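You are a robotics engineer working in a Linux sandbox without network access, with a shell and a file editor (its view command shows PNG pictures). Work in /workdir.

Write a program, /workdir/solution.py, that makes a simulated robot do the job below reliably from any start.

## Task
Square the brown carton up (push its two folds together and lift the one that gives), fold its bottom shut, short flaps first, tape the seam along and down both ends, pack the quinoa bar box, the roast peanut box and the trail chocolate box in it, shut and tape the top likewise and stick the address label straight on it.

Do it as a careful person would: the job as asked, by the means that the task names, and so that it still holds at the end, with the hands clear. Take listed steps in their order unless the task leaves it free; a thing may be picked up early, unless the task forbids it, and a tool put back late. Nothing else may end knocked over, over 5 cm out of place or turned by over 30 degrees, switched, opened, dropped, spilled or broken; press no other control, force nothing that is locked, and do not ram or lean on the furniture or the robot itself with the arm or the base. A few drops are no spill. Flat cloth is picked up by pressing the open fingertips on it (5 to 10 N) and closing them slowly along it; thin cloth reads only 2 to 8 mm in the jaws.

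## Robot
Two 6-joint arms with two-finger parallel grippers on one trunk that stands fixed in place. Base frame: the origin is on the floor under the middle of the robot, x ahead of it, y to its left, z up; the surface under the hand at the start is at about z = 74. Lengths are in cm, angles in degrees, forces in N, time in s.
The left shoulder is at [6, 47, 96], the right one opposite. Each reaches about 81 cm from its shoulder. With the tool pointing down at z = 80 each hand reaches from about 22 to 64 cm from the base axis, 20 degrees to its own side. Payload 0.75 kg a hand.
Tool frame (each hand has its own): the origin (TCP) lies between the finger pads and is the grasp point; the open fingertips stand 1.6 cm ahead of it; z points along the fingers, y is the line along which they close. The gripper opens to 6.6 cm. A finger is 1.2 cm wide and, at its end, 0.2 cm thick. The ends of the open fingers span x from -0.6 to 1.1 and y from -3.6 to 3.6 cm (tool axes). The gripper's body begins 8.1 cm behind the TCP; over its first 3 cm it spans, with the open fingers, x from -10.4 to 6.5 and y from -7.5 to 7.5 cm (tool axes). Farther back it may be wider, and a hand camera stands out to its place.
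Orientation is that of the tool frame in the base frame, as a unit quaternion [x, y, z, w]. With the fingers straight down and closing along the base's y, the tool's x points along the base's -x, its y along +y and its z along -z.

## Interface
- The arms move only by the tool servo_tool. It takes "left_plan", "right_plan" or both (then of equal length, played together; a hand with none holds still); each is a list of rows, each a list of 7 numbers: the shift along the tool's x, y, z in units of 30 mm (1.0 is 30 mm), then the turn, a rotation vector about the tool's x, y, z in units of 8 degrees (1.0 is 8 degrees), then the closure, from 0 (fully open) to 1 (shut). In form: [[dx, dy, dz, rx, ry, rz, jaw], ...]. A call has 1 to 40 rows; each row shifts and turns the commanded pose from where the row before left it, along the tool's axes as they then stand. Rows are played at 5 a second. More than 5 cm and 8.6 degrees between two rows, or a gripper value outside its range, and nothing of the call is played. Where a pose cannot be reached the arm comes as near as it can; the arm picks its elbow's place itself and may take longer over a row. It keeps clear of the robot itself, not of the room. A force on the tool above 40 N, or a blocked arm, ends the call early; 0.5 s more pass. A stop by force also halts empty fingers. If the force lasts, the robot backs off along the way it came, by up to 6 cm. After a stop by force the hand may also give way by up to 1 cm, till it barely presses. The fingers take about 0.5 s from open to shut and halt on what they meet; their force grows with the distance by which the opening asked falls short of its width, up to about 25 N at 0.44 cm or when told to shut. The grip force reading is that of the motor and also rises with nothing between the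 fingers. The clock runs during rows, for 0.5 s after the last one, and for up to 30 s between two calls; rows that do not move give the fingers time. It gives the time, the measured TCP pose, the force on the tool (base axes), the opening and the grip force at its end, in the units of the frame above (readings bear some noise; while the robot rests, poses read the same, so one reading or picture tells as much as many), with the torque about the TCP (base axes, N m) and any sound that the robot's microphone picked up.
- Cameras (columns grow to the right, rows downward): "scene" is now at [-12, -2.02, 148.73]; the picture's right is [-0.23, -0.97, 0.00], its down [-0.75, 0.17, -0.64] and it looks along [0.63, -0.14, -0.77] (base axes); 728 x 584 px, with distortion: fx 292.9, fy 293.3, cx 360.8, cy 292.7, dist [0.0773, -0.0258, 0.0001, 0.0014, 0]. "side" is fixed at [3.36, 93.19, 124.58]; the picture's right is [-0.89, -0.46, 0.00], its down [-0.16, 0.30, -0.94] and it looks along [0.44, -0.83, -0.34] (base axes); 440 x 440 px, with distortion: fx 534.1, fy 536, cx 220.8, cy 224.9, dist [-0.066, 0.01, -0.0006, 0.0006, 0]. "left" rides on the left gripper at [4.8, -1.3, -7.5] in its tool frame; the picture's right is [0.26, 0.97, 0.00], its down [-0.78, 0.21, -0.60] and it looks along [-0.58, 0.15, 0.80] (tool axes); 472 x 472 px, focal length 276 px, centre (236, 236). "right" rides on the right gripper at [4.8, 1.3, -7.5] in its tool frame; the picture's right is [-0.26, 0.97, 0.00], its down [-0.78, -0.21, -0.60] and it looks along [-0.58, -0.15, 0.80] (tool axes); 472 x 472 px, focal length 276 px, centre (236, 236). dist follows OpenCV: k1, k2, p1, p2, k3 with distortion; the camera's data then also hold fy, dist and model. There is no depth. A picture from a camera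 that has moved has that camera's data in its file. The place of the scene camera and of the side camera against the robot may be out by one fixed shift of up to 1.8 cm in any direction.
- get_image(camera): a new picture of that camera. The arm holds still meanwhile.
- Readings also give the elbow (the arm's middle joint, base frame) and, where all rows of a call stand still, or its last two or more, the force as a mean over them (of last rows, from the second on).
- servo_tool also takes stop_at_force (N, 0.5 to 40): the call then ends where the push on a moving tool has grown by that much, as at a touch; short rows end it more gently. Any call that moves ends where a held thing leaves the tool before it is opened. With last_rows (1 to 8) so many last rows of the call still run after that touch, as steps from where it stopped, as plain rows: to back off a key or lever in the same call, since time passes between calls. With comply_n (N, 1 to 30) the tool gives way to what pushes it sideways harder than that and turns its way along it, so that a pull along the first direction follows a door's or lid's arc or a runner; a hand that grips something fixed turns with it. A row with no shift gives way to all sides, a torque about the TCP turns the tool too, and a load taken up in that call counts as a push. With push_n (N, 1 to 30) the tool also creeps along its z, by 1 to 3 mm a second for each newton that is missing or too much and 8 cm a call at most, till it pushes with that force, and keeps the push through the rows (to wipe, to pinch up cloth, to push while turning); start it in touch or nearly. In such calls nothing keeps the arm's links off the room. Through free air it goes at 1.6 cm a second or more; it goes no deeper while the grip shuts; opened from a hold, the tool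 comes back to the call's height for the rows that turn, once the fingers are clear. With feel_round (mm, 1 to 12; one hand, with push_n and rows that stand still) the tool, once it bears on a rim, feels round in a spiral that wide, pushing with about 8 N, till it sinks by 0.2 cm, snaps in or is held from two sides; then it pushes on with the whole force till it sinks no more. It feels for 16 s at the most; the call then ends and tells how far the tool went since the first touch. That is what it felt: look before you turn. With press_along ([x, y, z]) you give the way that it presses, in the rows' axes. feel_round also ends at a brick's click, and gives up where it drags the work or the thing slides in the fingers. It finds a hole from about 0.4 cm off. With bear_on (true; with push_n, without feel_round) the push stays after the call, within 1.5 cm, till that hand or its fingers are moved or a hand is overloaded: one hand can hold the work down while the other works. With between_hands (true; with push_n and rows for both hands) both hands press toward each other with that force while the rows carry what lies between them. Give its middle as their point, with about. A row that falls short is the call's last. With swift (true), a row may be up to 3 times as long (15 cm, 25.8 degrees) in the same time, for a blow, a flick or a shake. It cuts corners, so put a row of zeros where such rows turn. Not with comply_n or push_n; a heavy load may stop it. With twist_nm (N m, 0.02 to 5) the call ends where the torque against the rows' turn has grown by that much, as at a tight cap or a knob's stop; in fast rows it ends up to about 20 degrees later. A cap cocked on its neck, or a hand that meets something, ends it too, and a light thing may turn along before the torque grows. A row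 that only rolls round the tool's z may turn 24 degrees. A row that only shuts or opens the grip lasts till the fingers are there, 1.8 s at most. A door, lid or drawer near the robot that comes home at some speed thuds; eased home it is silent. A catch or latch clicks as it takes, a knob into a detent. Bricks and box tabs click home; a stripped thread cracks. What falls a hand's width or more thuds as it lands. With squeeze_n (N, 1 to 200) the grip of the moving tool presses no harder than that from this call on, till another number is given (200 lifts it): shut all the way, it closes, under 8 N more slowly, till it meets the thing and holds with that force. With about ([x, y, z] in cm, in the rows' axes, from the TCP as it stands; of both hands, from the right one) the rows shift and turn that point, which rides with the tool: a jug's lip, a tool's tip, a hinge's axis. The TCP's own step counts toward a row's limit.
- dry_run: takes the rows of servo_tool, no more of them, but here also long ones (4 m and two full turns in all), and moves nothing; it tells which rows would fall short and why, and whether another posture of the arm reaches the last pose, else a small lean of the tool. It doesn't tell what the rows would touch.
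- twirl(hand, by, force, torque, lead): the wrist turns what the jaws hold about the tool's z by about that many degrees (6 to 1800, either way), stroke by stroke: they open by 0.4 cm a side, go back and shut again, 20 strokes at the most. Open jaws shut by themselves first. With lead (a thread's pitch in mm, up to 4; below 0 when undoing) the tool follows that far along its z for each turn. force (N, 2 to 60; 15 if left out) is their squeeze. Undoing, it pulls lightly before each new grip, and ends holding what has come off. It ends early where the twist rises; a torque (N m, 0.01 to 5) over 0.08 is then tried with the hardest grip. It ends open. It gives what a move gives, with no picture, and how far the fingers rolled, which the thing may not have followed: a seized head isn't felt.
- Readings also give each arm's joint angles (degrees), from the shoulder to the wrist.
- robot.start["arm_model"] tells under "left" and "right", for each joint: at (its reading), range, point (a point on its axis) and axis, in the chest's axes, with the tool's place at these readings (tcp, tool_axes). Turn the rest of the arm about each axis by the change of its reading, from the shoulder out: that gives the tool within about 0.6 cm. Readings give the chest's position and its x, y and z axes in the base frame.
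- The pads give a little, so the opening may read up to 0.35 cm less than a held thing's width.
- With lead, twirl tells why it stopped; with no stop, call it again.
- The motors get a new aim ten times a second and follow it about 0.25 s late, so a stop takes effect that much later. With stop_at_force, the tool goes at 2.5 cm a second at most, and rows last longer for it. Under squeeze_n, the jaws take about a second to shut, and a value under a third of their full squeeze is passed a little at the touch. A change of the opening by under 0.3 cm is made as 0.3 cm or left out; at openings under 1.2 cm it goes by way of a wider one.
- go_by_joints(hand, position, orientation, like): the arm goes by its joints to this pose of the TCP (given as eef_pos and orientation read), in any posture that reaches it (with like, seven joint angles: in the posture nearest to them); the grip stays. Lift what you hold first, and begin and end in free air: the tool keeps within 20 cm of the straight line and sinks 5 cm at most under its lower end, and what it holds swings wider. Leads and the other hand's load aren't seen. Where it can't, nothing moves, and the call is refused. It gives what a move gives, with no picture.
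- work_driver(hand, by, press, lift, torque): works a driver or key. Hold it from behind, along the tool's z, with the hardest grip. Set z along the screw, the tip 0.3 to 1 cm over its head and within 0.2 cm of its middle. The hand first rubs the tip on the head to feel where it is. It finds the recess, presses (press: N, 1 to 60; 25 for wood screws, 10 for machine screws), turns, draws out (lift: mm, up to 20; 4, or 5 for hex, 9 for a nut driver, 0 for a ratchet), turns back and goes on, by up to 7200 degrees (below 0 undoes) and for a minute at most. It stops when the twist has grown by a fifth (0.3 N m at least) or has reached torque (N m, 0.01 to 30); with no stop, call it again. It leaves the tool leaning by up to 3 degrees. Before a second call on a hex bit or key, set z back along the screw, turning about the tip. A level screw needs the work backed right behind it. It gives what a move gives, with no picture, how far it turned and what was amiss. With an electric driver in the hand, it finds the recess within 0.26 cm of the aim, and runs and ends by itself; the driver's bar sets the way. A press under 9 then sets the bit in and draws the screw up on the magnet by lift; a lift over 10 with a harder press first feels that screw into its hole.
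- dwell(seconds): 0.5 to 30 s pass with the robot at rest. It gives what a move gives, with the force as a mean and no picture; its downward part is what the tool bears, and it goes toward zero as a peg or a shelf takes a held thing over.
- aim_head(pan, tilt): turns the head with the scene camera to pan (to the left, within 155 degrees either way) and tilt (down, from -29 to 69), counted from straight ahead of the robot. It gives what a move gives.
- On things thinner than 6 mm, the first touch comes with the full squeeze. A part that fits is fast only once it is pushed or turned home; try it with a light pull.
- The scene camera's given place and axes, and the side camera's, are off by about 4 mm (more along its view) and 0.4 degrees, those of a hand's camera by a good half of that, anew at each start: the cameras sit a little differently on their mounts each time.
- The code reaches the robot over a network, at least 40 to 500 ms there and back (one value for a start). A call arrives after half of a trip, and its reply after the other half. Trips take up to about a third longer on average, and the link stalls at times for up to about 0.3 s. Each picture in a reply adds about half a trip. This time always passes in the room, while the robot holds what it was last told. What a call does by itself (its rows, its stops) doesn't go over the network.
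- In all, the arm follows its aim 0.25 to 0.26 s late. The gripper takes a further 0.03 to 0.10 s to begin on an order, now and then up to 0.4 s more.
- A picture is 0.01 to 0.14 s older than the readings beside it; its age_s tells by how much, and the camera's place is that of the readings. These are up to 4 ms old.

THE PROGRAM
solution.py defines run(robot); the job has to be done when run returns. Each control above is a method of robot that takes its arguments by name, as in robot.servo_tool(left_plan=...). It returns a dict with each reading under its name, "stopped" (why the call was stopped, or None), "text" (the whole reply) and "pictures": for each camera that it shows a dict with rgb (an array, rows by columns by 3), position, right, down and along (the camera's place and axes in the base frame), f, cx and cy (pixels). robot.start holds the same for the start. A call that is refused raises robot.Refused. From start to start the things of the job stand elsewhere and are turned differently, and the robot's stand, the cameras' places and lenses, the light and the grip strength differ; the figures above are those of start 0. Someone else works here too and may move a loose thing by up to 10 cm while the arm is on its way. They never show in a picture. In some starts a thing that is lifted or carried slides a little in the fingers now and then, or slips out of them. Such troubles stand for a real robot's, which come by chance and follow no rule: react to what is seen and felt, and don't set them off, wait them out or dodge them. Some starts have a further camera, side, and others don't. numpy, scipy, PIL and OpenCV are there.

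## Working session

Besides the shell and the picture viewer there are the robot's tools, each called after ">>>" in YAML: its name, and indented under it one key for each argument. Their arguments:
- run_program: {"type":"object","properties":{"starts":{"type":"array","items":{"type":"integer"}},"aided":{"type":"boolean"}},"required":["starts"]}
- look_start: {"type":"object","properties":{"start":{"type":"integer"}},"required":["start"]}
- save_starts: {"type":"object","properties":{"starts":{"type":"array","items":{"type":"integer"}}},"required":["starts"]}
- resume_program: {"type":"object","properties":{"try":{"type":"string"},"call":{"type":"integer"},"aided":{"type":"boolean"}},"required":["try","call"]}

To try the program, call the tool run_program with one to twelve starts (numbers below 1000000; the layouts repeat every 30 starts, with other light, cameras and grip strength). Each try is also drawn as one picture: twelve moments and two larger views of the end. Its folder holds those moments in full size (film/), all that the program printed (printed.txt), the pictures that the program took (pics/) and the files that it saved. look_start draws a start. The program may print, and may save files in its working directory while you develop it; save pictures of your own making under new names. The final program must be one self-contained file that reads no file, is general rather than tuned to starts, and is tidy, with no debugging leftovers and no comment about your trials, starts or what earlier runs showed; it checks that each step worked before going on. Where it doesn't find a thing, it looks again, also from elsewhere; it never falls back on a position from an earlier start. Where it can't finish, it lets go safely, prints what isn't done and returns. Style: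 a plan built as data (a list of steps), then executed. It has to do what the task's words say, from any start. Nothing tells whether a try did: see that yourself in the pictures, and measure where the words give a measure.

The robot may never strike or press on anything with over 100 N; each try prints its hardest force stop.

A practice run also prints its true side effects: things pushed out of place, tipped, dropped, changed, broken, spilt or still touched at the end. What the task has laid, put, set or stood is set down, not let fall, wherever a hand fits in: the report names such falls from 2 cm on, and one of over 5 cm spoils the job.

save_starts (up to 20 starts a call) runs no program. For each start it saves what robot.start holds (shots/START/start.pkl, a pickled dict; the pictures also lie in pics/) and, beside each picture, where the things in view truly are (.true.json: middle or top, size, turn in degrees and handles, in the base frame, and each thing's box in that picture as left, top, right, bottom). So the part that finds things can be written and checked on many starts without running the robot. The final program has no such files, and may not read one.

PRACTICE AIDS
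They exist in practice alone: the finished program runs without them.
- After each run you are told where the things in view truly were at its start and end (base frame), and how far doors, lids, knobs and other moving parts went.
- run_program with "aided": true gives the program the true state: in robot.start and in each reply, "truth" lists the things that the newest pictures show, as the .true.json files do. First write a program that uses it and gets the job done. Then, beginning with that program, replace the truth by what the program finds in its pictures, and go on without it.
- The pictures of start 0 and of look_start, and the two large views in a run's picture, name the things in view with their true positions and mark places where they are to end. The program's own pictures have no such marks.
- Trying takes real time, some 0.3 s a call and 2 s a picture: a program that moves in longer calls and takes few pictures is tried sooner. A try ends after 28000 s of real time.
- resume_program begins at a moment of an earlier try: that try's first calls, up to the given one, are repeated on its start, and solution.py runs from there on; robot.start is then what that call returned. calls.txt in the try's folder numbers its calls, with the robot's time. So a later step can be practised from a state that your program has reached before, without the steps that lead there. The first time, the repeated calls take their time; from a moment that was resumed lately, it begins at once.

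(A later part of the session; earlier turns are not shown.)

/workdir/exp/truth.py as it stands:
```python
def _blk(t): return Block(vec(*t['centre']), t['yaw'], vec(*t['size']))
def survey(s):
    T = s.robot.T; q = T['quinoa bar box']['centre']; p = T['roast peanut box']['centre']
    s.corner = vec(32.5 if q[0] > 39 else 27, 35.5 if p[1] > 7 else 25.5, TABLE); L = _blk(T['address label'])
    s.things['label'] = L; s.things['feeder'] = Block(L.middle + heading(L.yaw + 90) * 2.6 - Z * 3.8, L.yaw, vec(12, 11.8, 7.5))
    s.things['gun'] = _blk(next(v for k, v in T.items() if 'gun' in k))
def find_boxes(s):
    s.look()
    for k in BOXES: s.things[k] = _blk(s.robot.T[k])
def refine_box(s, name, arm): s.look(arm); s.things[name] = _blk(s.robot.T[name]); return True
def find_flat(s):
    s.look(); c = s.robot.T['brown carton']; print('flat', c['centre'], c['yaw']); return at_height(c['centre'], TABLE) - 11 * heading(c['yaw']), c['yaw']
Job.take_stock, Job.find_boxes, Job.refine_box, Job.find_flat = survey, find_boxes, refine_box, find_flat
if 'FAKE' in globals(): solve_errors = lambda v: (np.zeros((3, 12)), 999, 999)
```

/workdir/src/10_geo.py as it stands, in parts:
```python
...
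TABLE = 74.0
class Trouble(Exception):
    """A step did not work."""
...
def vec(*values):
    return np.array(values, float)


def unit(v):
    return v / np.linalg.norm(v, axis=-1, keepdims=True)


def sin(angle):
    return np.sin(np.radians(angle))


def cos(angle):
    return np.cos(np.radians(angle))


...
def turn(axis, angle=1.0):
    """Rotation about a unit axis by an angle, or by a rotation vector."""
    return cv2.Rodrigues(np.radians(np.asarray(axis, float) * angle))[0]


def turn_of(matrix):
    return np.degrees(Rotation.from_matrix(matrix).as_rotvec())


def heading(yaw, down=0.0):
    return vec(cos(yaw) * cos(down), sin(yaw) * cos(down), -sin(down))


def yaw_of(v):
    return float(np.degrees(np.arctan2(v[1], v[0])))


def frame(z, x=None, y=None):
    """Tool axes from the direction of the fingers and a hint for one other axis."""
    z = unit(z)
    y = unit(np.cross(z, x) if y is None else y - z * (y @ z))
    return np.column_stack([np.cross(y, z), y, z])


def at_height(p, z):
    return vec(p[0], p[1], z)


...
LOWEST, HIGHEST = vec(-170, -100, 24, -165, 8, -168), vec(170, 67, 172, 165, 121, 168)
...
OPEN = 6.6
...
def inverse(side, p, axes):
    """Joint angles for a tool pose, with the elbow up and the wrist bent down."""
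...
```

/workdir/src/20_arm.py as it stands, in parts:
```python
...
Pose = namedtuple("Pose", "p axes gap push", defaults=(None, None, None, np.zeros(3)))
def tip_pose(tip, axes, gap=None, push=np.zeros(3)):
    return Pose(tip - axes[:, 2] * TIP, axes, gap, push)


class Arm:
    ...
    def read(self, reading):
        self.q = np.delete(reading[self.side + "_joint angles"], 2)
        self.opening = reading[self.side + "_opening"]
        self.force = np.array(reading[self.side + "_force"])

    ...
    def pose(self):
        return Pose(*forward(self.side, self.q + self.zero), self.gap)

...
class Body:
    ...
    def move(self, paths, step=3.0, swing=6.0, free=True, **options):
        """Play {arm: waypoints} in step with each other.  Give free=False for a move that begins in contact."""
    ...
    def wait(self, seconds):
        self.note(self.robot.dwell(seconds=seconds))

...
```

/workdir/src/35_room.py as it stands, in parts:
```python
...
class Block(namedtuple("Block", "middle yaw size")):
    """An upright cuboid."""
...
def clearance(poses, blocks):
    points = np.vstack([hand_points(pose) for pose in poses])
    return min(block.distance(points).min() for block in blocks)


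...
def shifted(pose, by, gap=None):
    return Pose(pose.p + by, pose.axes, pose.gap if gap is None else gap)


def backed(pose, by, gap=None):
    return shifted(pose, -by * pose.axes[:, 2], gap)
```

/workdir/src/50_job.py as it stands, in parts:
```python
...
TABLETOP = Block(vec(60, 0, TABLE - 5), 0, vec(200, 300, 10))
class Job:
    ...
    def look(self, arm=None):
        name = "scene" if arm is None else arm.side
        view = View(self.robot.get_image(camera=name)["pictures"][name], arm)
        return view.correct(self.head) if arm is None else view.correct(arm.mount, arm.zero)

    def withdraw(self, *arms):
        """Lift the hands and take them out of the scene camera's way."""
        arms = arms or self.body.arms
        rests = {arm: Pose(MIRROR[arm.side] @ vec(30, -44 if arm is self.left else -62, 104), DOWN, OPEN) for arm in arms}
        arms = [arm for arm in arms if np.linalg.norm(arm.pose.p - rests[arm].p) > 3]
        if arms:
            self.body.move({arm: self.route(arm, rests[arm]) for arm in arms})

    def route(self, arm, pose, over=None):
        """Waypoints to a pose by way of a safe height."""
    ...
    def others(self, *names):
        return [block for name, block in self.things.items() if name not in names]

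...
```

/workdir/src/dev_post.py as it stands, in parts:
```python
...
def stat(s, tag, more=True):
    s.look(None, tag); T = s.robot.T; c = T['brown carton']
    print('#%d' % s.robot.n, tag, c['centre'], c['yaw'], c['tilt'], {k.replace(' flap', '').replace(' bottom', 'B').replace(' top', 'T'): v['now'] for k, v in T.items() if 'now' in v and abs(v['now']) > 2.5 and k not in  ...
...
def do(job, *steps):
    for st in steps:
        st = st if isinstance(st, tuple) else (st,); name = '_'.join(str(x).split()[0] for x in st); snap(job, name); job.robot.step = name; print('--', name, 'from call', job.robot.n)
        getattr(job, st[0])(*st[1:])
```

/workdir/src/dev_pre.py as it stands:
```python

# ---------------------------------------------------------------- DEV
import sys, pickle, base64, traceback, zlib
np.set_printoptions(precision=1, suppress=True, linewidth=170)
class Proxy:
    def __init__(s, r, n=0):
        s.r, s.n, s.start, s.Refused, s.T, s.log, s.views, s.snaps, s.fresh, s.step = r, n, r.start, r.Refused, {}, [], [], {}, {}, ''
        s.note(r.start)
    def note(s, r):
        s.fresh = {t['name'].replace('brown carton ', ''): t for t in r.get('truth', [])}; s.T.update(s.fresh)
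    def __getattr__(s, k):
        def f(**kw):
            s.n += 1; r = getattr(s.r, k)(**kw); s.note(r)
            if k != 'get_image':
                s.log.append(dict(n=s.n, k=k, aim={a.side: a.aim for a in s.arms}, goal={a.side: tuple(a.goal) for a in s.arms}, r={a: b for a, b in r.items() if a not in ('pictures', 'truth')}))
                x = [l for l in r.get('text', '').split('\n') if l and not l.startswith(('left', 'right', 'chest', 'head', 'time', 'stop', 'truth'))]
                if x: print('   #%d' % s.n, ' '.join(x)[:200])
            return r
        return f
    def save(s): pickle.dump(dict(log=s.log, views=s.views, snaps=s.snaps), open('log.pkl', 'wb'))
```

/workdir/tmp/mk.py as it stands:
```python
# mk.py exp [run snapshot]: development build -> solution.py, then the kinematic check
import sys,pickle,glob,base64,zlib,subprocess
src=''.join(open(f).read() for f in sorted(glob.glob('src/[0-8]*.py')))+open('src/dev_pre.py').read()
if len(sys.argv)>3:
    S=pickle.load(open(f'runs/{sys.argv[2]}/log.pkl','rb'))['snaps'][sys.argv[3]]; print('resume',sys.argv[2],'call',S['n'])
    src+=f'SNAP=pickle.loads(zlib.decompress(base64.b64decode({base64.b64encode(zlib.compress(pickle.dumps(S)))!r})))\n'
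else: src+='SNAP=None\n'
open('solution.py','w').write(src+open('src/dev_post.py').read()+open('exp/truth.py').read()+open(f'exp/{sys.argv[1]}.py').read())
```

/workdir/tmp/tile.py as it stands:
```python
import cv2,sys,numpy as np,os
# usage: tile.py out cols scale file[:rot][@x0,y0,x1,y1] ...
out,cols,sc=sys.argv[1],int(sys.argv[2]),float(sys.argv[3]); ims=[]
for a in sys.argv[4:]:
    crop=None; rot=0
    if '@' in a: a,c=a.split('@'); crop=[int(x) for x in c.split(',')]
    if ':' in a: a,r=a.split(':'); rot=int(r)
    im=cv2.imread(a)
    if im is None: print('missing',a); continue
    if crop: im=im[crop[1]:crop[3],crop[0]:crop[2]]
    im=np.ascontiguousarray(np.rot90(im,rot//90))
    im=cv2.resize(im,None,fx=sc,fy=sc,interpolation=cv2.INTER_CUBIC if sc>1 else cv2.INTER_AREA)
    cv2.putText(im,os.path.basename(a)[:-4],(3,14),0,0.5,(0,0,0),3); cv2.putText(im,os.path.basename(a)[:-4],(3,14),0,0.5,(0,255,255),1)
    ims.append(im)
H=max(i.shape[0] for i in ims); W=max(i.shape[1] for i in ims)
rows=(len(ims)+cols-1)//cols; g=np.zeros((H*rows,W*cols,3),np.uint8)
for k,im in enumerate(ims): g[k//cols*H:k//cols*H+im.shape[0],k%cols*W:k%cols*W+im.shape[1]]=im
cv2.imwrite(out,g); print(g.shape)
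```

View /workdir/tmp/a.png

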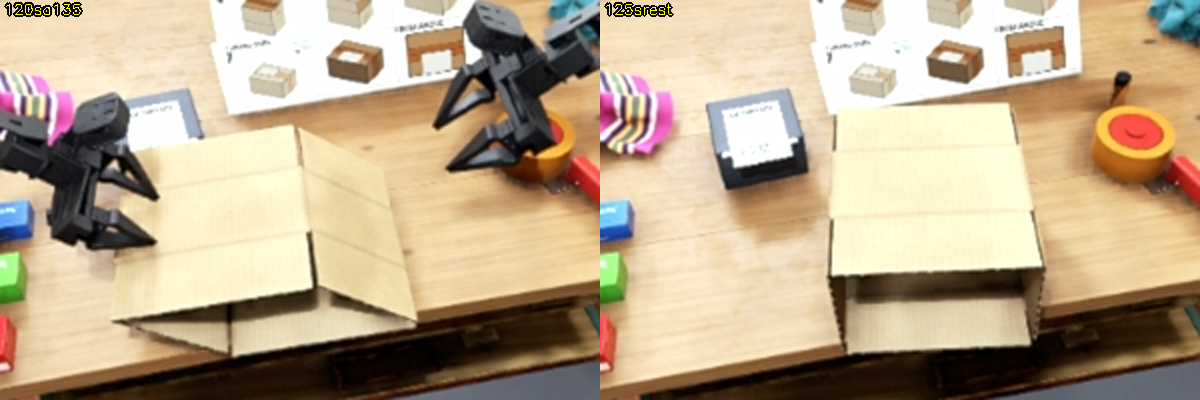

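```bash
cd /workdir && cat >> src/50_job.py <<'E'

    # ------------------------------------------------------------ carrying the carton

    def bearing(self, arm, stations, face):
        """The best way for a hand to bear on a wall at every station, as a pose in the carton's axes."""
        blocks, options = self.others("carton") + [TABLETOP], []
        half = abs(face) @ vec(LONG, WIDE, DEEP) / 2 + CARD
        for phase in range(0, 360, 30):
            across = turn(face, phase) @ Z
            for tilt in (12, 24, 36):
                for flip in (1, -1):
                    axes = frame(across * sin(tilt) - face * cos(tilt), x=flip * across)
                    grip = tip_pose(face * (half + 0.7 * sin(tilt)), axes, OPEN)
                    poses = [place.holds(backed(grip, 3)) for place in (stations[0], stations[-1])]
                    poses[1:1] = [place.holds(grip) for place in stations]
                    joints = np.array([inverse(arm.side, *pose[:2]) for pose in poses])
                    room = min((joints - LOWEST).min(), (HIGHEST - joints).min(), 12)
                    if room > 0 and abs(np.diff(joints, axis=0)).max() < 45:
                        travel = abs(np.diff(joints, axis=0)).max()
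                        options.append((room + 6 * min(clearance(poses, blocks), 2.5) - travel / 4 - tilt / 6, grip))
        if not options:
            raise Trouble(f"the {arm.side} hand cannot follow the carton")
        return max(options, key=lambda option: option[0])[1]

    def carry(self, stations, axis, squeeze=8):
        """Hold the carton between the hands by two opposite walls and take it through stations."""
        side = axis * np.sign(stations[0].axes[1] @ axis)
        faces = {self.left: side, self.right: -side}
        grips = {arm: self.bearing(arm, stations, face) for arm, face in faces.items()}
        print('grips', [(g.axes[:, 2].round(2), g.axes[:, 0].round(2)) for g in grips.values()])

        def at(place, force=0.0, off=0.0):
            return {arm: place.holds(shifted(grip, faces[arm] * off)._replace(push=-faces[arm] * force))
                    for arm, grip in grips.items()}

        def play(*stages, **options):
            self.body.move({arm: [stage[arm] for stage in stages] for arm in grips}, **options)

        self.body.move({arm: self.route(arm, pose) for arm, pose in at(stations[0], off=3).items()})
        play(at(stations[0]), at(stations[0], squeeze), step=0.7); stat(self, 'held')
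        play(*[at(place, squeeze) for place in stations[1:len(stations) // 2]], step=1.2, swing=4, free=False); stat(self, 'mid')
        play(*[at(place, squeeze) for place in stations[len(stations) // 2:]], step=1.2, swing=4, free=False); stat(self, 'down')
        play(at(stations[-1]), at(stations[-1], off=3), step=0.8, free=False)
        self.carton = stations[-1]
        self.withdraw()

    def stand_up(self):
        """Turn the lying tube so that its bottom is up."""
        first = self.find_carton()
        last = Carton(at_height(self.corner + vec(12, -45, 0), TABLE + DEEP / 2 + FLAP), turn(Z, -90))
        self.carry(first.way_to(last), X)
E
cat >> src/35_room.py <<'E'


LONG, WIDE, DEEP, FLAP, CARD = 22.0, 15.0, 10.0, 7.5, 0.35


class Carton(namedtuple("Carton", "middle axes")):
    """The carton's pose: its axes run along the seam, across the seam and toward the bottom."""

    def holds(self, pose):
        return Pose(self.middle + self.axes @ pose.p, self.axes @ pose.axes, pose.gap, self.axes @ pose.push)

    def way_to(self, last, count=9):
        """Stations from here to another pose, with the carton and its open flaps clear of the table."""
        spin, stations = turn_of(last.axes @ self.axes.T), []
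        for t in np.linspace(0, 1, count):
            axes = turn(spin, t) @ self.axes
            middle = self.middle + (last.middle - self.middle) * t
            lowest = TABLE + abs(axes[2]) @ vec(LONG, WIDE + 2 * CARD, DEEP + 2 * FLAP) / 2
            stations.append(Carton(at_height(middle, lowest + 1.5), axes))
        return [self] + stations + [last]
E
sed -i '/^LONG, WIDE, DEEP/d' src/50_job.py
cat >> exp/truth.py <<'E'
def true_carton(s):
    T = s.robot.T; c = T['brown carton']; L = heading(c['yaw']); d = vec(*T['inside']['top']) - c['centre']; d -= L * (d @ L)
    W = turn(L, -np.degrees(np.arctan2(4.5, 7.6))) @ unit(d); B = np.cross(L, W)
    k = np.argmax(abs(vec(W[2], B[2]))); W, B = (Z * np.sign(W[2]), np.cross(L, Z * np.sign(W[2]))) if k == 0 else (np.cross(Z * np.sign(B[2]), L), Z * np.sign(B[2]))
    return Carton(c['centre'] + W * 7.67, np.column_stack([L, W, B]))
def find_carton(s): s.look(); s.carton = true_carton(s); return s.carton
Job.find_carton = find_carton
E
cat > exp/f2.py <<'E'
def dev(job):
    do(job,'stand_up'); stat(job,'up'); print(true_carton(job))
E
python3 tmp/mk.py f2 026_start3 end && python3 tmp/fake.py | tail -3
```

```text
resume 026_start3 call 127
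kinematics ok
```

>>> resume_program:
  try: "026_start3"
  call: 127
  aided: true

```text
start 3: the program ran to its end; ended at 294 s after 11 calls; force stops 0; side effects: none; picture: runs/027_start3/film.png
truly, at the start (base frame, cm): brown carton middle [51.4, -16.3, 74.2], turned -88.0 degrees; quinoa bar box middle [41.2, 2.2, 75.9], turned -38.0 degrees; brown carton inside top [46.9, -16.4, 81.8], turned -88.0 degrees; roast peanut box middle [41.7, 12.8, 76.0], turned -13.0 degrees; trail chocolate box middle [53.0, 5.4, 75.5], turned -83.0 degrees; address label middle [62.7, 4.5, 81.5], turned -84.0 degrees; brown carton back wall middle [51.9, -31.2, 75.1], turned to 178.0 degrees (shut 90.0, open 0.0); brown carton back bottom flap middle [43.0, -31.5, 75.1], turned to 0.0 degrees (shut 90.0, open 0.0); brown carton right bottom flap middle [43.5, -35.0, 74.4], turned to -0.0 degrees (shut 90.0, open 0.0); brown carton back top flap middle [60.7, -31.0, 75.1], turned to 0.0 degrees (shut 90.0, open 0.0); red tape gun middle [51.3, -49.6, 76.9], turned 15.0 degrees; brown carton front bottom flap middle [42.5, -16.5, 74.2], turned to 0.0 degrees (shut 90.0, open 0.0); brown carton left wall middle [51.3, -12.8, 74.8], turned to 2.0 degrees (shut 90.0, open 0.0); brown carton left bottom flap middle [42.8, -13.0, 74.8], turned to 0.0 degrees (shut 90.0, open 0.0); brown carton front top flap middle [60.3, -16.0, 74.2], turned to 0.0 degrees (shut 90.0, open 0.0); brown carton left top flap middle [59.8, -12.5, 74.8], turned to 0.0 degrees (shut 90.0, open 0.0)
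truly, at the end (base frame, cm): brown carton middle [45.3, -11.2, 74.2], turned -98.0 degrees; quinoa bar box middle [46.2, 27.0, 75.9], turned -90.0 degrees; brown carton inside top [40.9, -10.6, 81.8], turned -98.0 degrees; roast peanut box middle [36.9, 26.8, 76.0], turned -90.0 degrees; trail chocolate box middle [56.0, 27.2, 75.5], turned -90.0 degrees; address label middle [62.7, 4.5, 81.5], turned -84.0 degrees; red tape gun middle [51.3, -49.6, 76.9], turned 15.0 degrees
truly, parts that move: brown carton back wall turns from 90 (shut) to 0 (open) degrees: 178 at the start, 45 to 178 on the way, 87.8 at the end; brown carton back bottom flap turns from 90 (shut) to 0 (open) degrees: 0 at the start, 0 to 0 on the way, 0 at the end; brown carton right bottom flap turns from 90 (shut) to 0 (open) degrees: -0 at the start, -0 to -0 on the way, -0 at the end; brown carton back top flap turns from 90 (shut) to 0 (open) degrees: 0 at the start, 0 to 0 on the way, 0 at the end; brown carton front bottom flap turns from 90 (shut) to 0 (open) degrees: 0 at the start, 0 to 0 on the way, 0 at the end; brown carton left wall turns from 90 (shut) to 0 (open) degrees: 2 at the start, 2 to 135 on the way, 92.2 at the end; brown carton left bottom flap turns from 90 (shut) to 0 (open) degrees: 0 at the start, 0 to 0 on the way, -0 at the end; brown carton front top flap turns from 90 (shut) to 0 (open) degrees: 0 at the start, 0 to 0.9 on the way, 0.9 at the end
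-- stand_up from call 127
grips [(array([ 1. , -0.2, -0. ]), array([-0.2, -1. , -0. ])), (array([-0.9, -0.4,  0. ]), array([ 0.4, -0.9,  0. ]))]
#131 held [41.9, -15.6, 74.2] -98.0 0 {'left wall': 90.5} L tip[43.5 -4.4 81.9] lag[ 0.1  0.2 -0.1] F[1. 7. 1.] R tip[ 40.  -27.   81.9] lag[-0.  -0.1 -0.1] F[-4. -7.  2.]
#133 mid [41.9, -16.0, 77.1] -90.0 15 {'left wall': 117.9} L tip[42.1 -3.3 88.6] lag[1.8 1.4 0.3] F[ 5. -3. -4.] R tip[ 41.1 -24.   89.8] lag[ 0.5 -0.9 -0.1] F[-3. -2.  2.]
#135 down [45.2, -11.8, 76.4] -99.0 12 {'left wall': 116.2} L tip[44.6  2.2 86.8] lag[-0.1 -0.2 -0.3] F[-5. 10.  3.] R tip[ 44.5 -21.   87.4] lag[-0.  -0.1 -0.9] F[-5. -8. 10.]
#138 up [45.3, -11.2, 74.2] -98.0 0 {'left wall': 92.2} L tip[ 29.7  44.1 102.7] lag[ 0.3 -0.1 -0.3] F[ 3. -0.  2.] R tip[ 29.9 -62.  102.6] lag[ 0.1  0.  -0.2] F[ 2. -1.  2.]
Carton(middle=array([ 45.3, -11.2,  81.9]), axes=array([[-0.1,  0. , -1. ],
       [-1. ,  0. ,  0.1],
       [-0. ,  1. ,  0. ]]))
end at call 138
```

```bash
cd /workdir && python3 tmp/tile.py tmp/a.png 2 2 runs/027_start3/{131sheld,133smid,135sdown,138sup}.png@180,180,500,380
```

```text
(800, 1280, 3)
```

View /workdir/tmp/a.png

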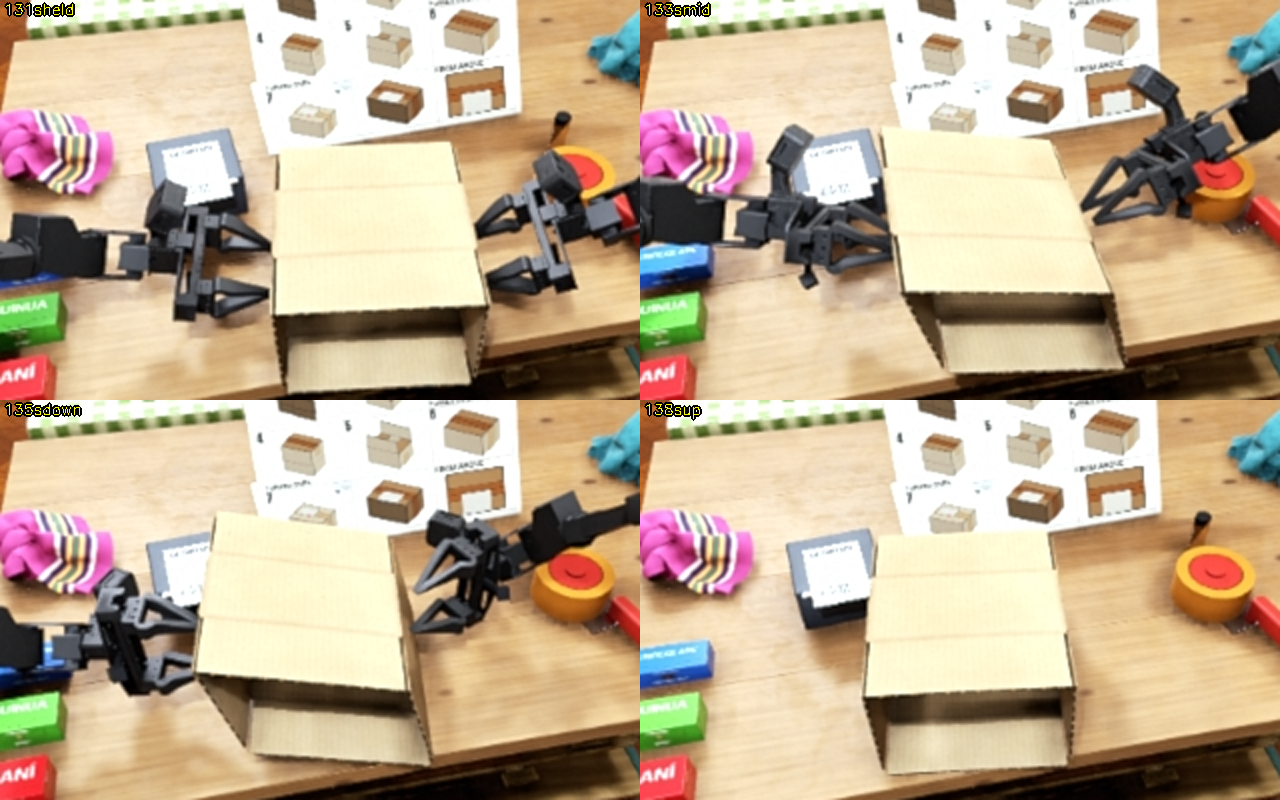

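```bash
cd /workdir && python3 - <<'E'
s=open('src/50_job.py').read()
s=s.replace("def bearing(self, arm, stations, face):","def bearing(self, arm, stations, face, spot):")
s=s.replace("grip = tip_pose(face * (half + 0.7 * sin(tilt)), axes, OPEN)","grip = tip_pose(spot + face * (half + 0.6 * sin(tilt)), axes, 0.0)")
s=s.replace("def carry(self, stations, axis, squeeze=8):","def carry(self, stations, axis, spot, squeeze=6):")
s=s.replace("self.bearing(arm, stations, face) for","self.bearing(arm, stations, face, spot) for")
s=s.replace("self.carry(first.way_to(last), X)","self.carry(first.way_to(last), X, 3.3 * Z)")
open('src/50_job.py','w').write(s)
E
python3 tmp/mk.py f2 026_start3 end && python3 tmp/fake.py | tail -3
```

```text
resume 026_start3 call 127
kinematics ok
```

>>> resume_program:
  try: "026_start3"
  call: 127
  aided: true

```text
start 3: the program ran to its end; ended at 294 s after 11 calls; force stops 0; side effects: none; picture: runs/028_start3/film.png
truly, at the start (base frame, cm): brown carton middle [51.4, -16.3, 74.2], turned -88.0 degrees; quinoa bar box middle [41.2, 2.2, 75.9], turned -38.0 degrees; brown carton inside top [46.9, -16.4, 81.8], turned -88.0 degrees; roast peanut box middle [41.7, 12.8, 76.0], turned -13.0 degrees; trail chocolate box middle [53.0, 5.4, 75.5], turned -83.0 degrees; address label middle [62.7, 4.5, 81.5], turned -84.0 degrees; brown carton back wall middle [51.9, -31.2, 75.1], turned to 178.0 degrees (shut 90.0, open 0.0); brown carton back bottom flap middle [43.0, -31.5, 75.1], turned to 0.0 degrees (shut 90.0, open 0.0); brown carton right bottom flap middle [43.5, -35.0, 74.4], turned to -0.0 degrees (shut 90.0, open 0.0); brown carton back top flap middle [60.7, -31.0, 75.1], turned to 0.0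 degrees (shut 90.0, open 0.0); red tape gun middle [51.3, -49.6, 76.9], turned 15.0 degrees; brown carton front bottom flap middle [42.5, -16.5, 74.2], turned to 0.0 degrees (shut 90.0, open 0.0); brown carton left wall middle [51.3, -12.8, 74.8], turned to 2.0 degrees (shut 90.0, open 0.0); brown carton left bottom flap middle [42.8, -13.0, 74.8], turned to 0.0 degrees (shut 90.0, open 0.0); brown carton front top flap middle [60.3, -16.0, 74.2], turned to 0.0 degrees (shut 90.0, open 0.0); brown carton left top flap middle [59.8, -12.5, 74.8], turned to 0.0 degrees (shut 90.0, open 0.0)
truly, at the end (base frame, cm): brown carton middle [36.3, -8.7, 86.6], turned -88.0 degrees; quinoa bar box middle [46.2, 27.0, 75.9], turned -90.0 degrees; brown carton inside top [44.0, -8.4, 91.1], turned -88.0 degrees; roast peanut box middle [36.9, 26.8, 76.0], turned -90.0 degrees; trail chocolate box middle [56.0, 27.2, 75.5], turned -90.0 degrees; address label middle [62.7, 4.5, 81.5], turned -84.0 degrees; red tape gun middle [51.3, -49.6, 76.9], turned 15.0 degrees; brown carton right bottom flap middle [44.4, -20.4, 95.1], turned to -0.0 degrees (shut 90.0, open 0.0)
truly, parts that move: brown carton back wall turns from 90 (shut) to 0 (open) degrees: 178 at the start, 87.9 to 178 on the way, 96.9 at the end; brown carton back bottom flap turns from 90 (shut) to 0 (open) degrees: 0 at the start, 0 to 0 on the way, -0 at the end; brown carton right bottom flap turns from 90 (shut) to 0 (open) degrees: -0 at the start, -0 to -0 on the way, -0 at the end; brown carton back top flap turns from 90 (shut) to 0 (open) degrees: 0 at the start, -0.3 to 13.3 on the way, -0.3 at the end; brown carton front bottom flap turns from 90 (shut) to 0 (open) degrees: 0 at the start, 0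 to 0 on the way, 0 at the end; brown carton left wall turns from 90 (shut) to 0 (open) degrees: 2 at the start, 2 to 92.1 on the way, 83.1 at the end; brown carton left bottom flap turns from 90 (shut) to 0 (open) degrees: 0 at the start, 0 to 0 on the way, -0 at the end; brown carton front top flap turns from 90 (shut) to 0 (open) degrees: 0 at the start, 0 to 0.2 on the way, 0.2 at the end
-- stand_up from call 127
grips [(array([ 1. , -0.2, -0. ]), array([-0.2, -1. , -0. ])), (array([-1. , -0.2,  0.1]), array([ 0.2, -0.8,  0.5]))]
#131 held [41.8, -15.5, 74.2] -99.0 0 {'left wall': 90.3} L tip[40.3 -3.9 82. ] lag[ 0.1  0.1 -0.1] F[-2.  8.  1.] R tip[ 36.7 -26.4  81.8] lag[ 0.1 -0.   0.1] F[-3. -6.  1.]
#133 mid [37.6, -12.7, 82.8] -94.0 39 {'left wall': 86.5} L tip[40.8 -1.8 90.3] lag[0.4 0.2 0.4] F[ 0.  5. -4.] R tip[ 38.7 -24.4  91.6] lag[ 0.2 -0.  -0.1] F[-1. -6. -2.]
#135 down [36.2, -8.8, 87.5] -88.0 95 {'backT': 13.3, 'left wall': 83.5} L tip[44.3  1.7 90.4] lag[ 0.2  0.3 -0.6] F[-5.  8.  5.] R tip[ 44.4 -21.   90.4] lag[ 0.1  0.1 -0.6] F[-4. -5.  5.]
#138 up [36.3, -8.7, 86.6] -88.0 90 {'left wall': 83.1} L tip[ 29.9  44.2 102.7] lag[ 0.1 -0.2 -0.3] F[ 3. -0.  2.] R tip[ 29.8 -61.9 102.5] lag[ 0.2 -0.1 -0.1] F[ 2. -1.  2.]
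Carton(middle=array([44. , -8.4, 86.6]), axes=array([[ 0.,  1.,  0.],
       [-1.,  0.,  0.],
       [-0., -0.,  1.]]))
end at call 138
```

```bash
cd /workdir && python3 tmp/tile.py tmp/a.png 2 2 runs/028_start3/{131sheld,133smid,135sdown,138sup}.png@180,160,500,380
```

```text
(880, 1280, 3)
```

View /workdir/tmp/a.png

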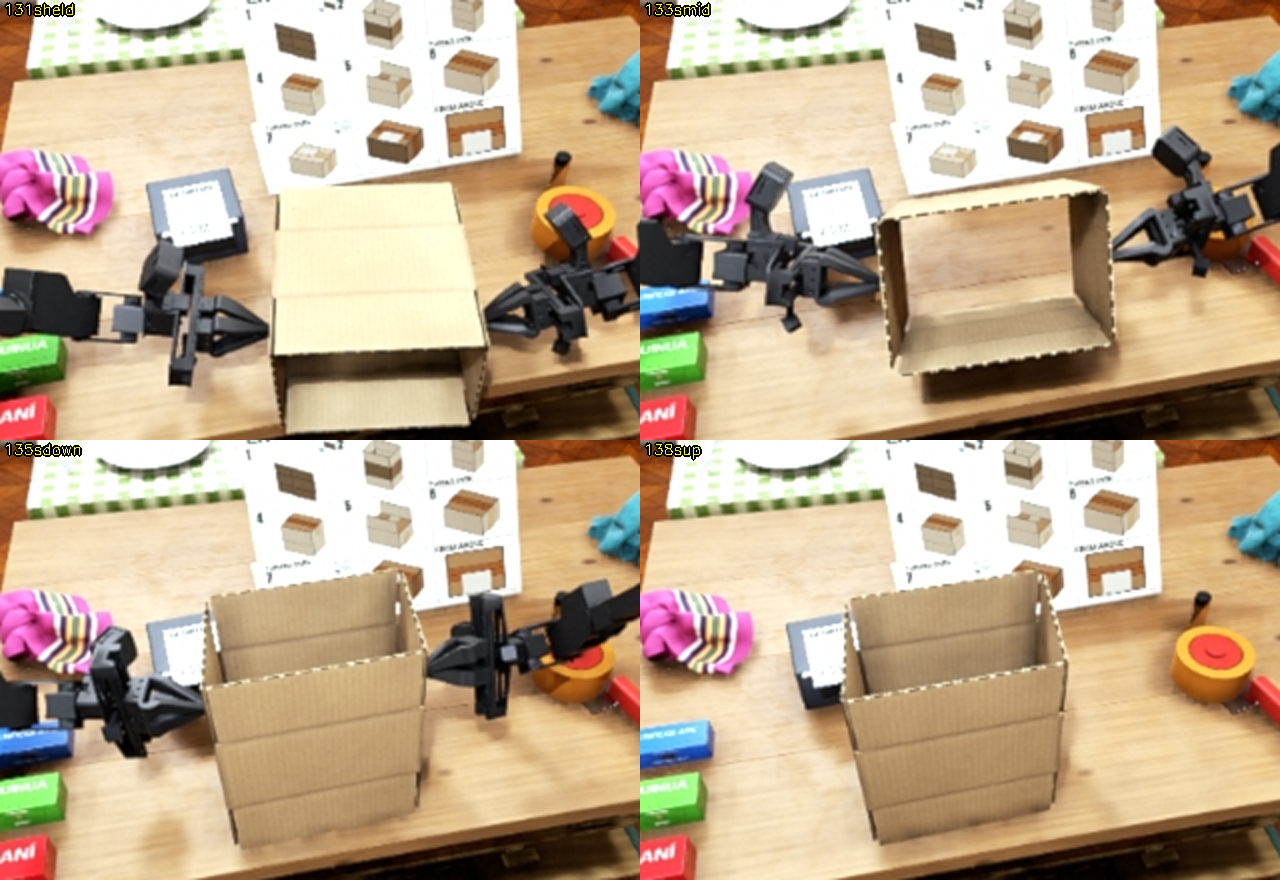

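```bash
cd /workdir && cat > exp/f2.py <<'E'
def dev(job):
    body, left, right = job.body, job.left, job.right
    c = job.find_carton(); job.things['carton'] = Block(c.middle, yaw_of(c.axes[:, 0]), vec(22.7, 15.7, 25))
    L = c.axes[:, 0]; outs = {left: -L, right: L}; rim = c.middle + Z * 5
    def at(arm, a, r=3.5, off=0.0):
        o = outs[arm]; d = Z * cos(a) - o * sin(a); n = o * cos(a) + Z * sin(a); pitch = np.interp(a, [0, 90], [30, 62])
        axes = frame(-o * cos(pitch) - Z * sin(pitch), x=-Z)
        return tip_pose(rim + o * 11 + d * r + n * (CARD + off + 0.6 * abs(axes[:, 0] @ n)), axes, 0.0)
    def both(angs, **k): body.move({a: [at(a, x, **k) for x in angs] for a in outs}, step=0.8, free=False)
    body.move({a: job.route(a, at(a, 0, off=2)) for a in outs})
    both(range(0, 46, 15)); stat(job, '45'); both((30, 15, 0)); stat(job, 'r', 0)
    both(range(15, 91, 15)); stat(job, '90'); both((75, 60, 45, 30, 15, 0)); stat(job, 'r', 0)
    both(range(15, 121, 15)); stat(job, '120'); both((105, 90, 75, 60, 45, 30)); stat(job, 'r', 0)
    both(range(45, 151, 15)); stat(job, '150'); both((135, 120, 105, 90, 75, 60, 45)); stat(job, 'r', 0)
    both(range(60, 151, 15)); body.wait(10); stat(job, '150'); job.look(left); both((135, 120, 105, 90, 75, 60, 45)); stat(job, 'r', 0)
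    job.withdraw(); body.wait(15); stat(job, 'end', 0)
E
python3 tmp/mk.py f2 028_start3 end && python3 tmp/fake.py | tail -3
```

```text
resume 028_start3 call 138
kinematics ok
```

>>> resume_program:
  try: "028_start3"
  call: 138
  aided: true

```text
start 3: the program ran to its end; ended at 359 s after 27 calls; force stops 0; side effects: none; picture: runs/029_start3/film.png
truly, at the start (base frame, cm): brown carton middle [51.4, -16.3, 74.2], turned -88.0 degrees; quinoa bar box middle [41.2, 2.2, 75.9], turned -38.0 degrees; brown carton inside top [46.9, -16.4, 81.8], turned -88.0 degrees; roast peanut box middle [41.7, 12.8, 76.0], turned -13.0 degrees; trail chocolate box middle [53.0, 5.4, 75.5], turned -83.0 degrees; address label middle [62.7, 4.5, 81.5], turned -84.0 degrees; brown carton back wall middle [51.9, -31.2, 75.1], turned to 178.0 degrees (shut 90.0, open 0.0); brown carton back bottom flap middle [43.0, -31.5, 75.1], turned to 0.0 degrees (shut 90.0, open 0.0); brown carton right bottom flap middle [43.5, -35.0, 74.4], turned to -0.0 degrees (shut 90.0, open 0.0); brown carton back top flap middle [60.7, -31.0, 75.1], turned to 0.0 degrees (shut 90.0, open 0.0); red tape gun middle [51.3, -49.6, 76.9], turned 15.0 degrees; brown carton front bottom flap middle [42.5, -16.5, 74.2], turned to 0.0 degrees (shut 90.0, open 0.0); brown carton left wall middle [51.3, -12.8, 74.8], turned to 2.0 degrees (shut 90.0, open 0.0); brown carton left bottom flap middle [42.8, -13.0, 74.8], turned to 0.0 degrees (shut 90.0, open 0.0); brown carton front top flap middle [60.3, -16.0, 74.2], turned to 0.0 degrees (shut 90.0, open 0.0); brown carton left top flap middle [59.8, -12.5, 74.8], turned to 0.0 degrees (shut 90.0, open 0.0)
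truly, at the end (base frame, cm): brown carton middle [41.5, -12.1, 86.6], turned -60.0 degrees; quinoa bar box middle [46.2, 27.0, 75.9], turned -90.0 degrees; brown carton inside top [48.2, -8.2, 91.1], turned -60.0 degrees; roast peanut box middle [36.9, 26.8, 76.0], turned -90.0 degrees; trail chocolate box middle [56.0, 27.2, 75.5], turned -90.0 degrees; address label middle [62.7, 4.5, 81.5], turned -84.0 degrees; red tape gun middle [51.3, -49.6, 76.9], turned 15.0 degrees
truly, parts that move: brown carton back wall turns from 90 (shut) to 0 (open) degrees: 178 at the start, 87.9 to 178 on the way, 126.3 at the end; brown carton back bottom flap turns from 90 (shut) to 0 (open) degrees: 0 at the start, -2.9 to 0 on the way, -1.4 at the end; brown carton right bottom flap turns from 90 (shut) to 0 (open) degrees: -0 at the start, -0 to 19.9 on the way, 4.8 at the end; brown carton back top flap turns from 90 (shut) to 0 (open) degrees: 0 at the start, -0.4 to 13.3 on the way, -0.4 at the end; brown carton front bottom flap turns from 90 (shut) to 0 (open) degrees: 0 at the start, -1.5 to 0 on the way, -1.1 at the end; brown carton left wall turns from 90 (shut) to 0 (open) degrees: 2 at the start, 2 to 92.1 on the way, 53.7 at the end; brown carton left bottom flap turns from 90 (shut) to 0 (open) degrees: 0 at the start, 0 to 13.6 on the way, 1.4 at the end; brown carton front top flap turns from 90 (shut) to 0 (open) degrees: 0 at the start, -4.6 to 0.5 on the way, -0.8 at the end
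#142 45 [36.6, -7.7, 86.6] -86.0 90 {'rightB': 19.9, 'left wall': 83.1, 'leftB': 13.6} L tip[45.8  2.2 94.3] lag[-2.1 -1.8  0. ] F[-3. 10.  2.] R tip[ 45.5 -18.7  94.7] lag[-1.2  1.5 -0.4] F[-4. -8.  2.]
#144 r [34.0, -8.8, 86.6] -64.0 90 {'rightB': 6.3, 'left wall': 65.7} 
#146 90 [36.1, -7.5, 86.6] -45.0 90 {'backB': -2.8, 'rightB': 5.9, 'left wall': 40.8} L tip[44.  -0.8 92.3] lag[-0.3 -0.2 -0. ] F[-5.  5. -0.] R tip[ 44.5 -15.9  92.6] lag[-0.2  0.  -0.4] F[-4. -2. -1.]
#148 r [36.7, -11.7, 86.6] -46.0 90 {'rightB': 5.3, 'left wall': 66.6} 
#150 120 [36.6, -8.1, 86.6] -42.0 90 {'rightB': 5.3, 'left wall': 40.3} L tip[44.1 -1.1 91.8] lag[-0.4  0.2 -1.1] F[ 1.  1. 14.] R tip[ 44.8 -15.8  91.8] lag[-0.5 -0.1 -1.2] F[-1. -2. 12.]
#152 r [36.6, -10.6, 86.8] -45.0 90 {'rightB': 5.1, 'left wall': 61.3} 
#154 150 [36.8, -8.0, 86.6] -41.0 90 {'rightB': 5.2, 'left wall': 40.4, 'frontT': -4.6} L tip[43.9 -0.4 90.8] lag[-0.2  0.3 -1.7] F[ 1. -1.  1.] R tip[ 45.  -15.6  91.8] lag[-0.7 -1.2 -2.7] F[ 1.  2. 25.]
#156 r [36.4, -10.0, 87.6] -44.0 93 {'rightB': 5.0, 'left wall': 53.6} 
#159 150 [36.8, -8.0, 86.6] -42.0 90 {'rightB': 4.9, 'left wall': 40.6, 'frontT': -4.5} L tip[43.8 -0.2 90.4] lag[-0.1  0.2 -1.4] F[ 1. -1.  1.] R tip[ 45.1 -15.7  91.8] lag[-0.8 -1.1 -2.7] F[ 3.  3. 23.]
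#162 r [36.4, -10.1, 87.4] -43.0 92 {'rightB': 4.8, 'left wall': 53.7} 
#165 end [41.5, -12.1, 86.6] -60.0 90 {'rightB': 4.8, 'left wall': 53.7} 
end at call 165
```

```bash
cd /workdir && python3 tmp/tile.py tmp/a.png 3 1.5 runs/029_start3/{142s45,144sr,146s90,165send}.png@180,160,500,380 runs/029_start3/160l.png:180@0,70,472,400
```

```text
(990, 2124, 3)
```

View /workdir/tmp/a.png

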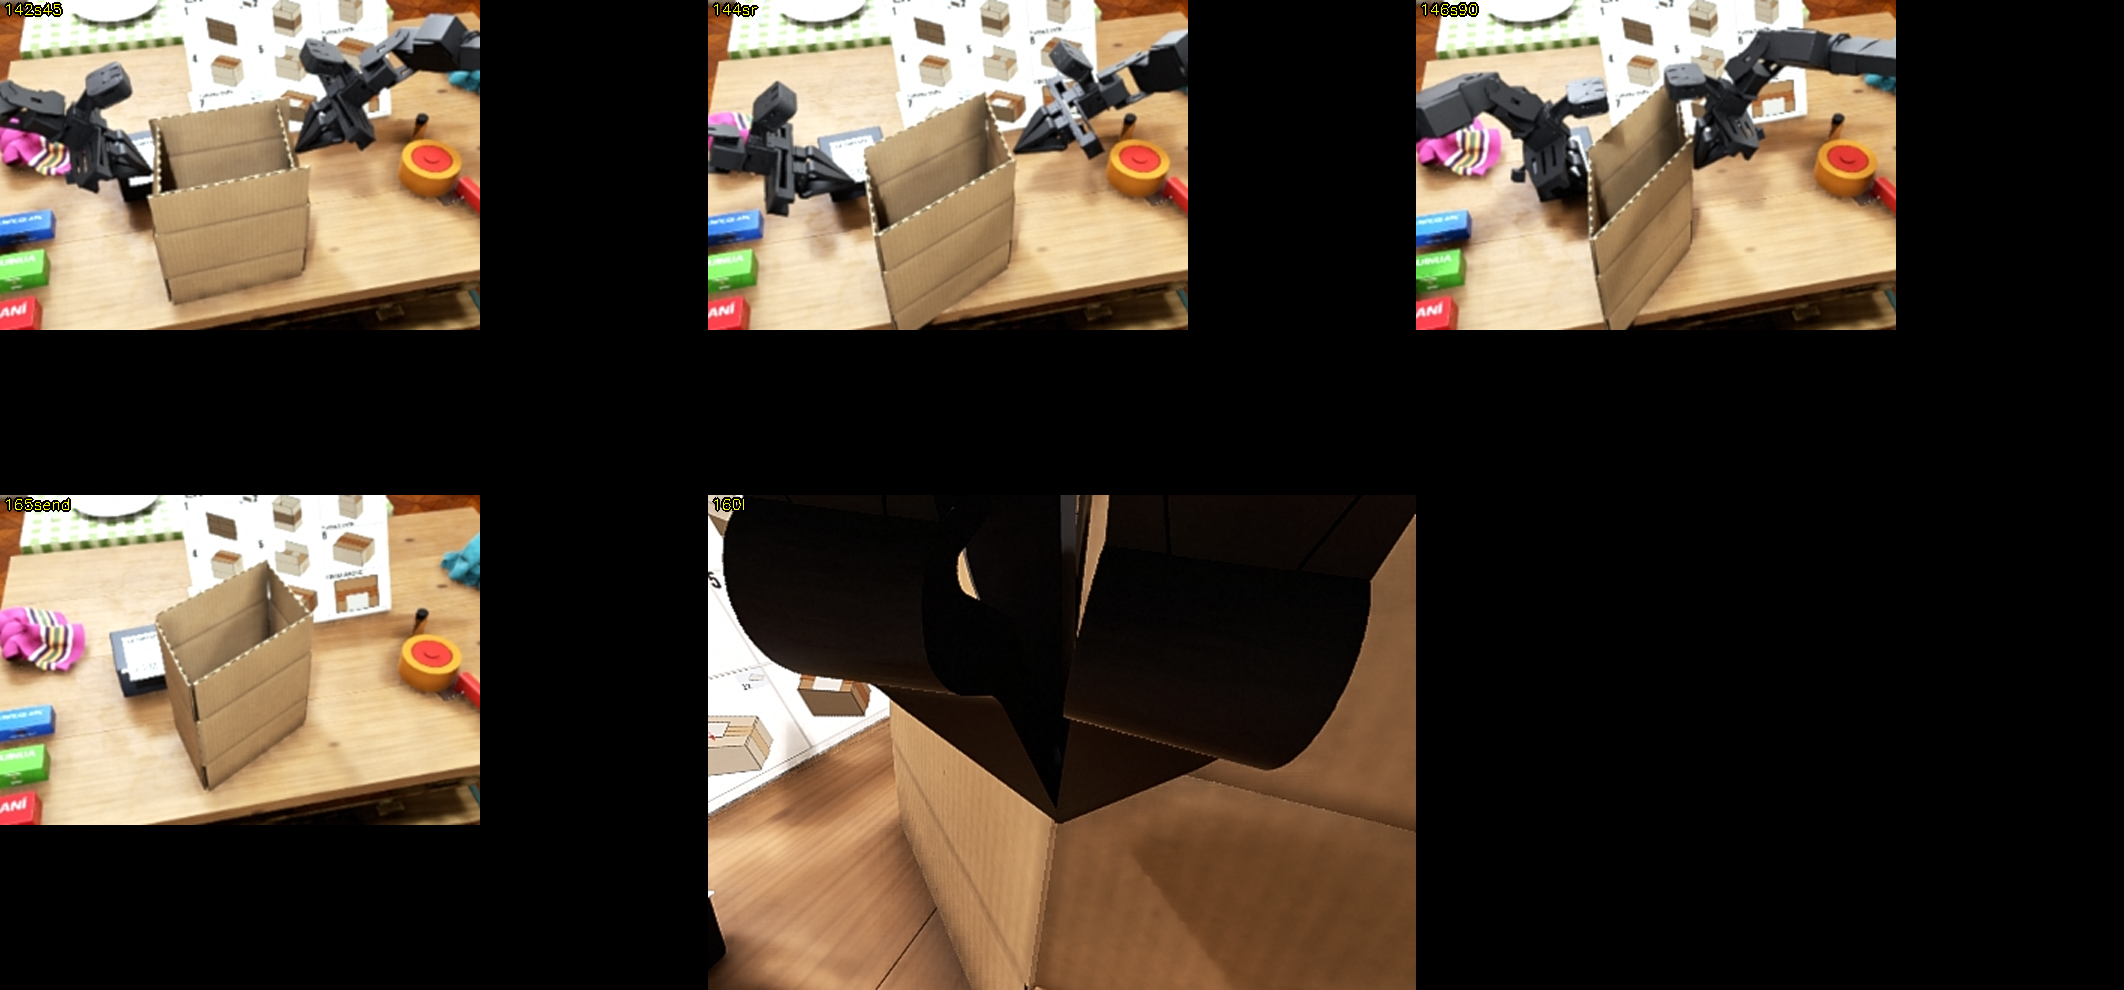

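```bash
cd /workdir && python3 - <<'E'
s=open('exp/truth.py').read()
s=s.replace("return Carton(c['centre'] + W * 7.67,","return Carton(c['centre'] + W * 7.67 + L * 7.5 * cos(wall(s)),")
s+='''def wall(s):
    F = s.robot.fresh
    return next((v for v in [F[k]['now'] if k != 'back wall' else 180 - F[k]['now'] for k in ('left wall', 'right wall', 'back wall') if k in F]), s.robot.T['left wall']['now'])
'''
open('exp/truth.py','w').write(s)
E
cat > exp/f2.py <<'E'
def dev(job):
    body, left, right = job.body, job.left, job.right
    c = job.find_carton(); job.things['carton'] = Block(c.middle, yaw_of(c.axes[:, 0]), vec(22.7, 15.7, 25))
    L = c.axes[:, 0]; outs = {left: -L, right: L}; rim = c.middle + Z * 5
    def at(arm, a, f=1.0, off=0.0):
        o = outs[arm]; d = Z * cos(a) - o * sin(a); n = o * cos(a) + Z * sin(a); pitch = np.interp(a, [0, 90], [15, 45]); r = np.interp(a, [30, 100], [6, 4.2])
        axes = frame(-o * cos(pitch) - Z * sin(pitch), x=-Z)
        return tip_pose(rim + o * 11 + d * r + n * (CARD + off + 0.6 * abs(axes[:, 0] @ n)), axes, OPEN, -n * f * 22 / r)
    def both(angs, **k): body.move({a: [at(a, x, **k) for x in angs] for a in outs}, step=0.8, free=False)
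    body.move({a: job.route(a, at(a, 0, 0, 2)) for a in outs})
    both([0], f=0)
    both([12, 20]); stat(job, '20'); both([30, 45]); stat(job, '45');  both([60, 75, 90]); stat(job, '90'); job.look(left)
    both((75, 60, 45), f=0); stat(job, 'r', 0)
    both(range(60, 111, 10)); stat(job, '110'); both((100, 90, 75, 60), f=0); stat(job, 'r', 0)
    job.withdraw(); body.wait(15); stat(job, 'end', 0)
E
python3 tmp/mk.py f2 028_start3 end && python3 tmp/fake.py | tail -3
```

```text
resume 028_start3 call 138
kinematics ok
```

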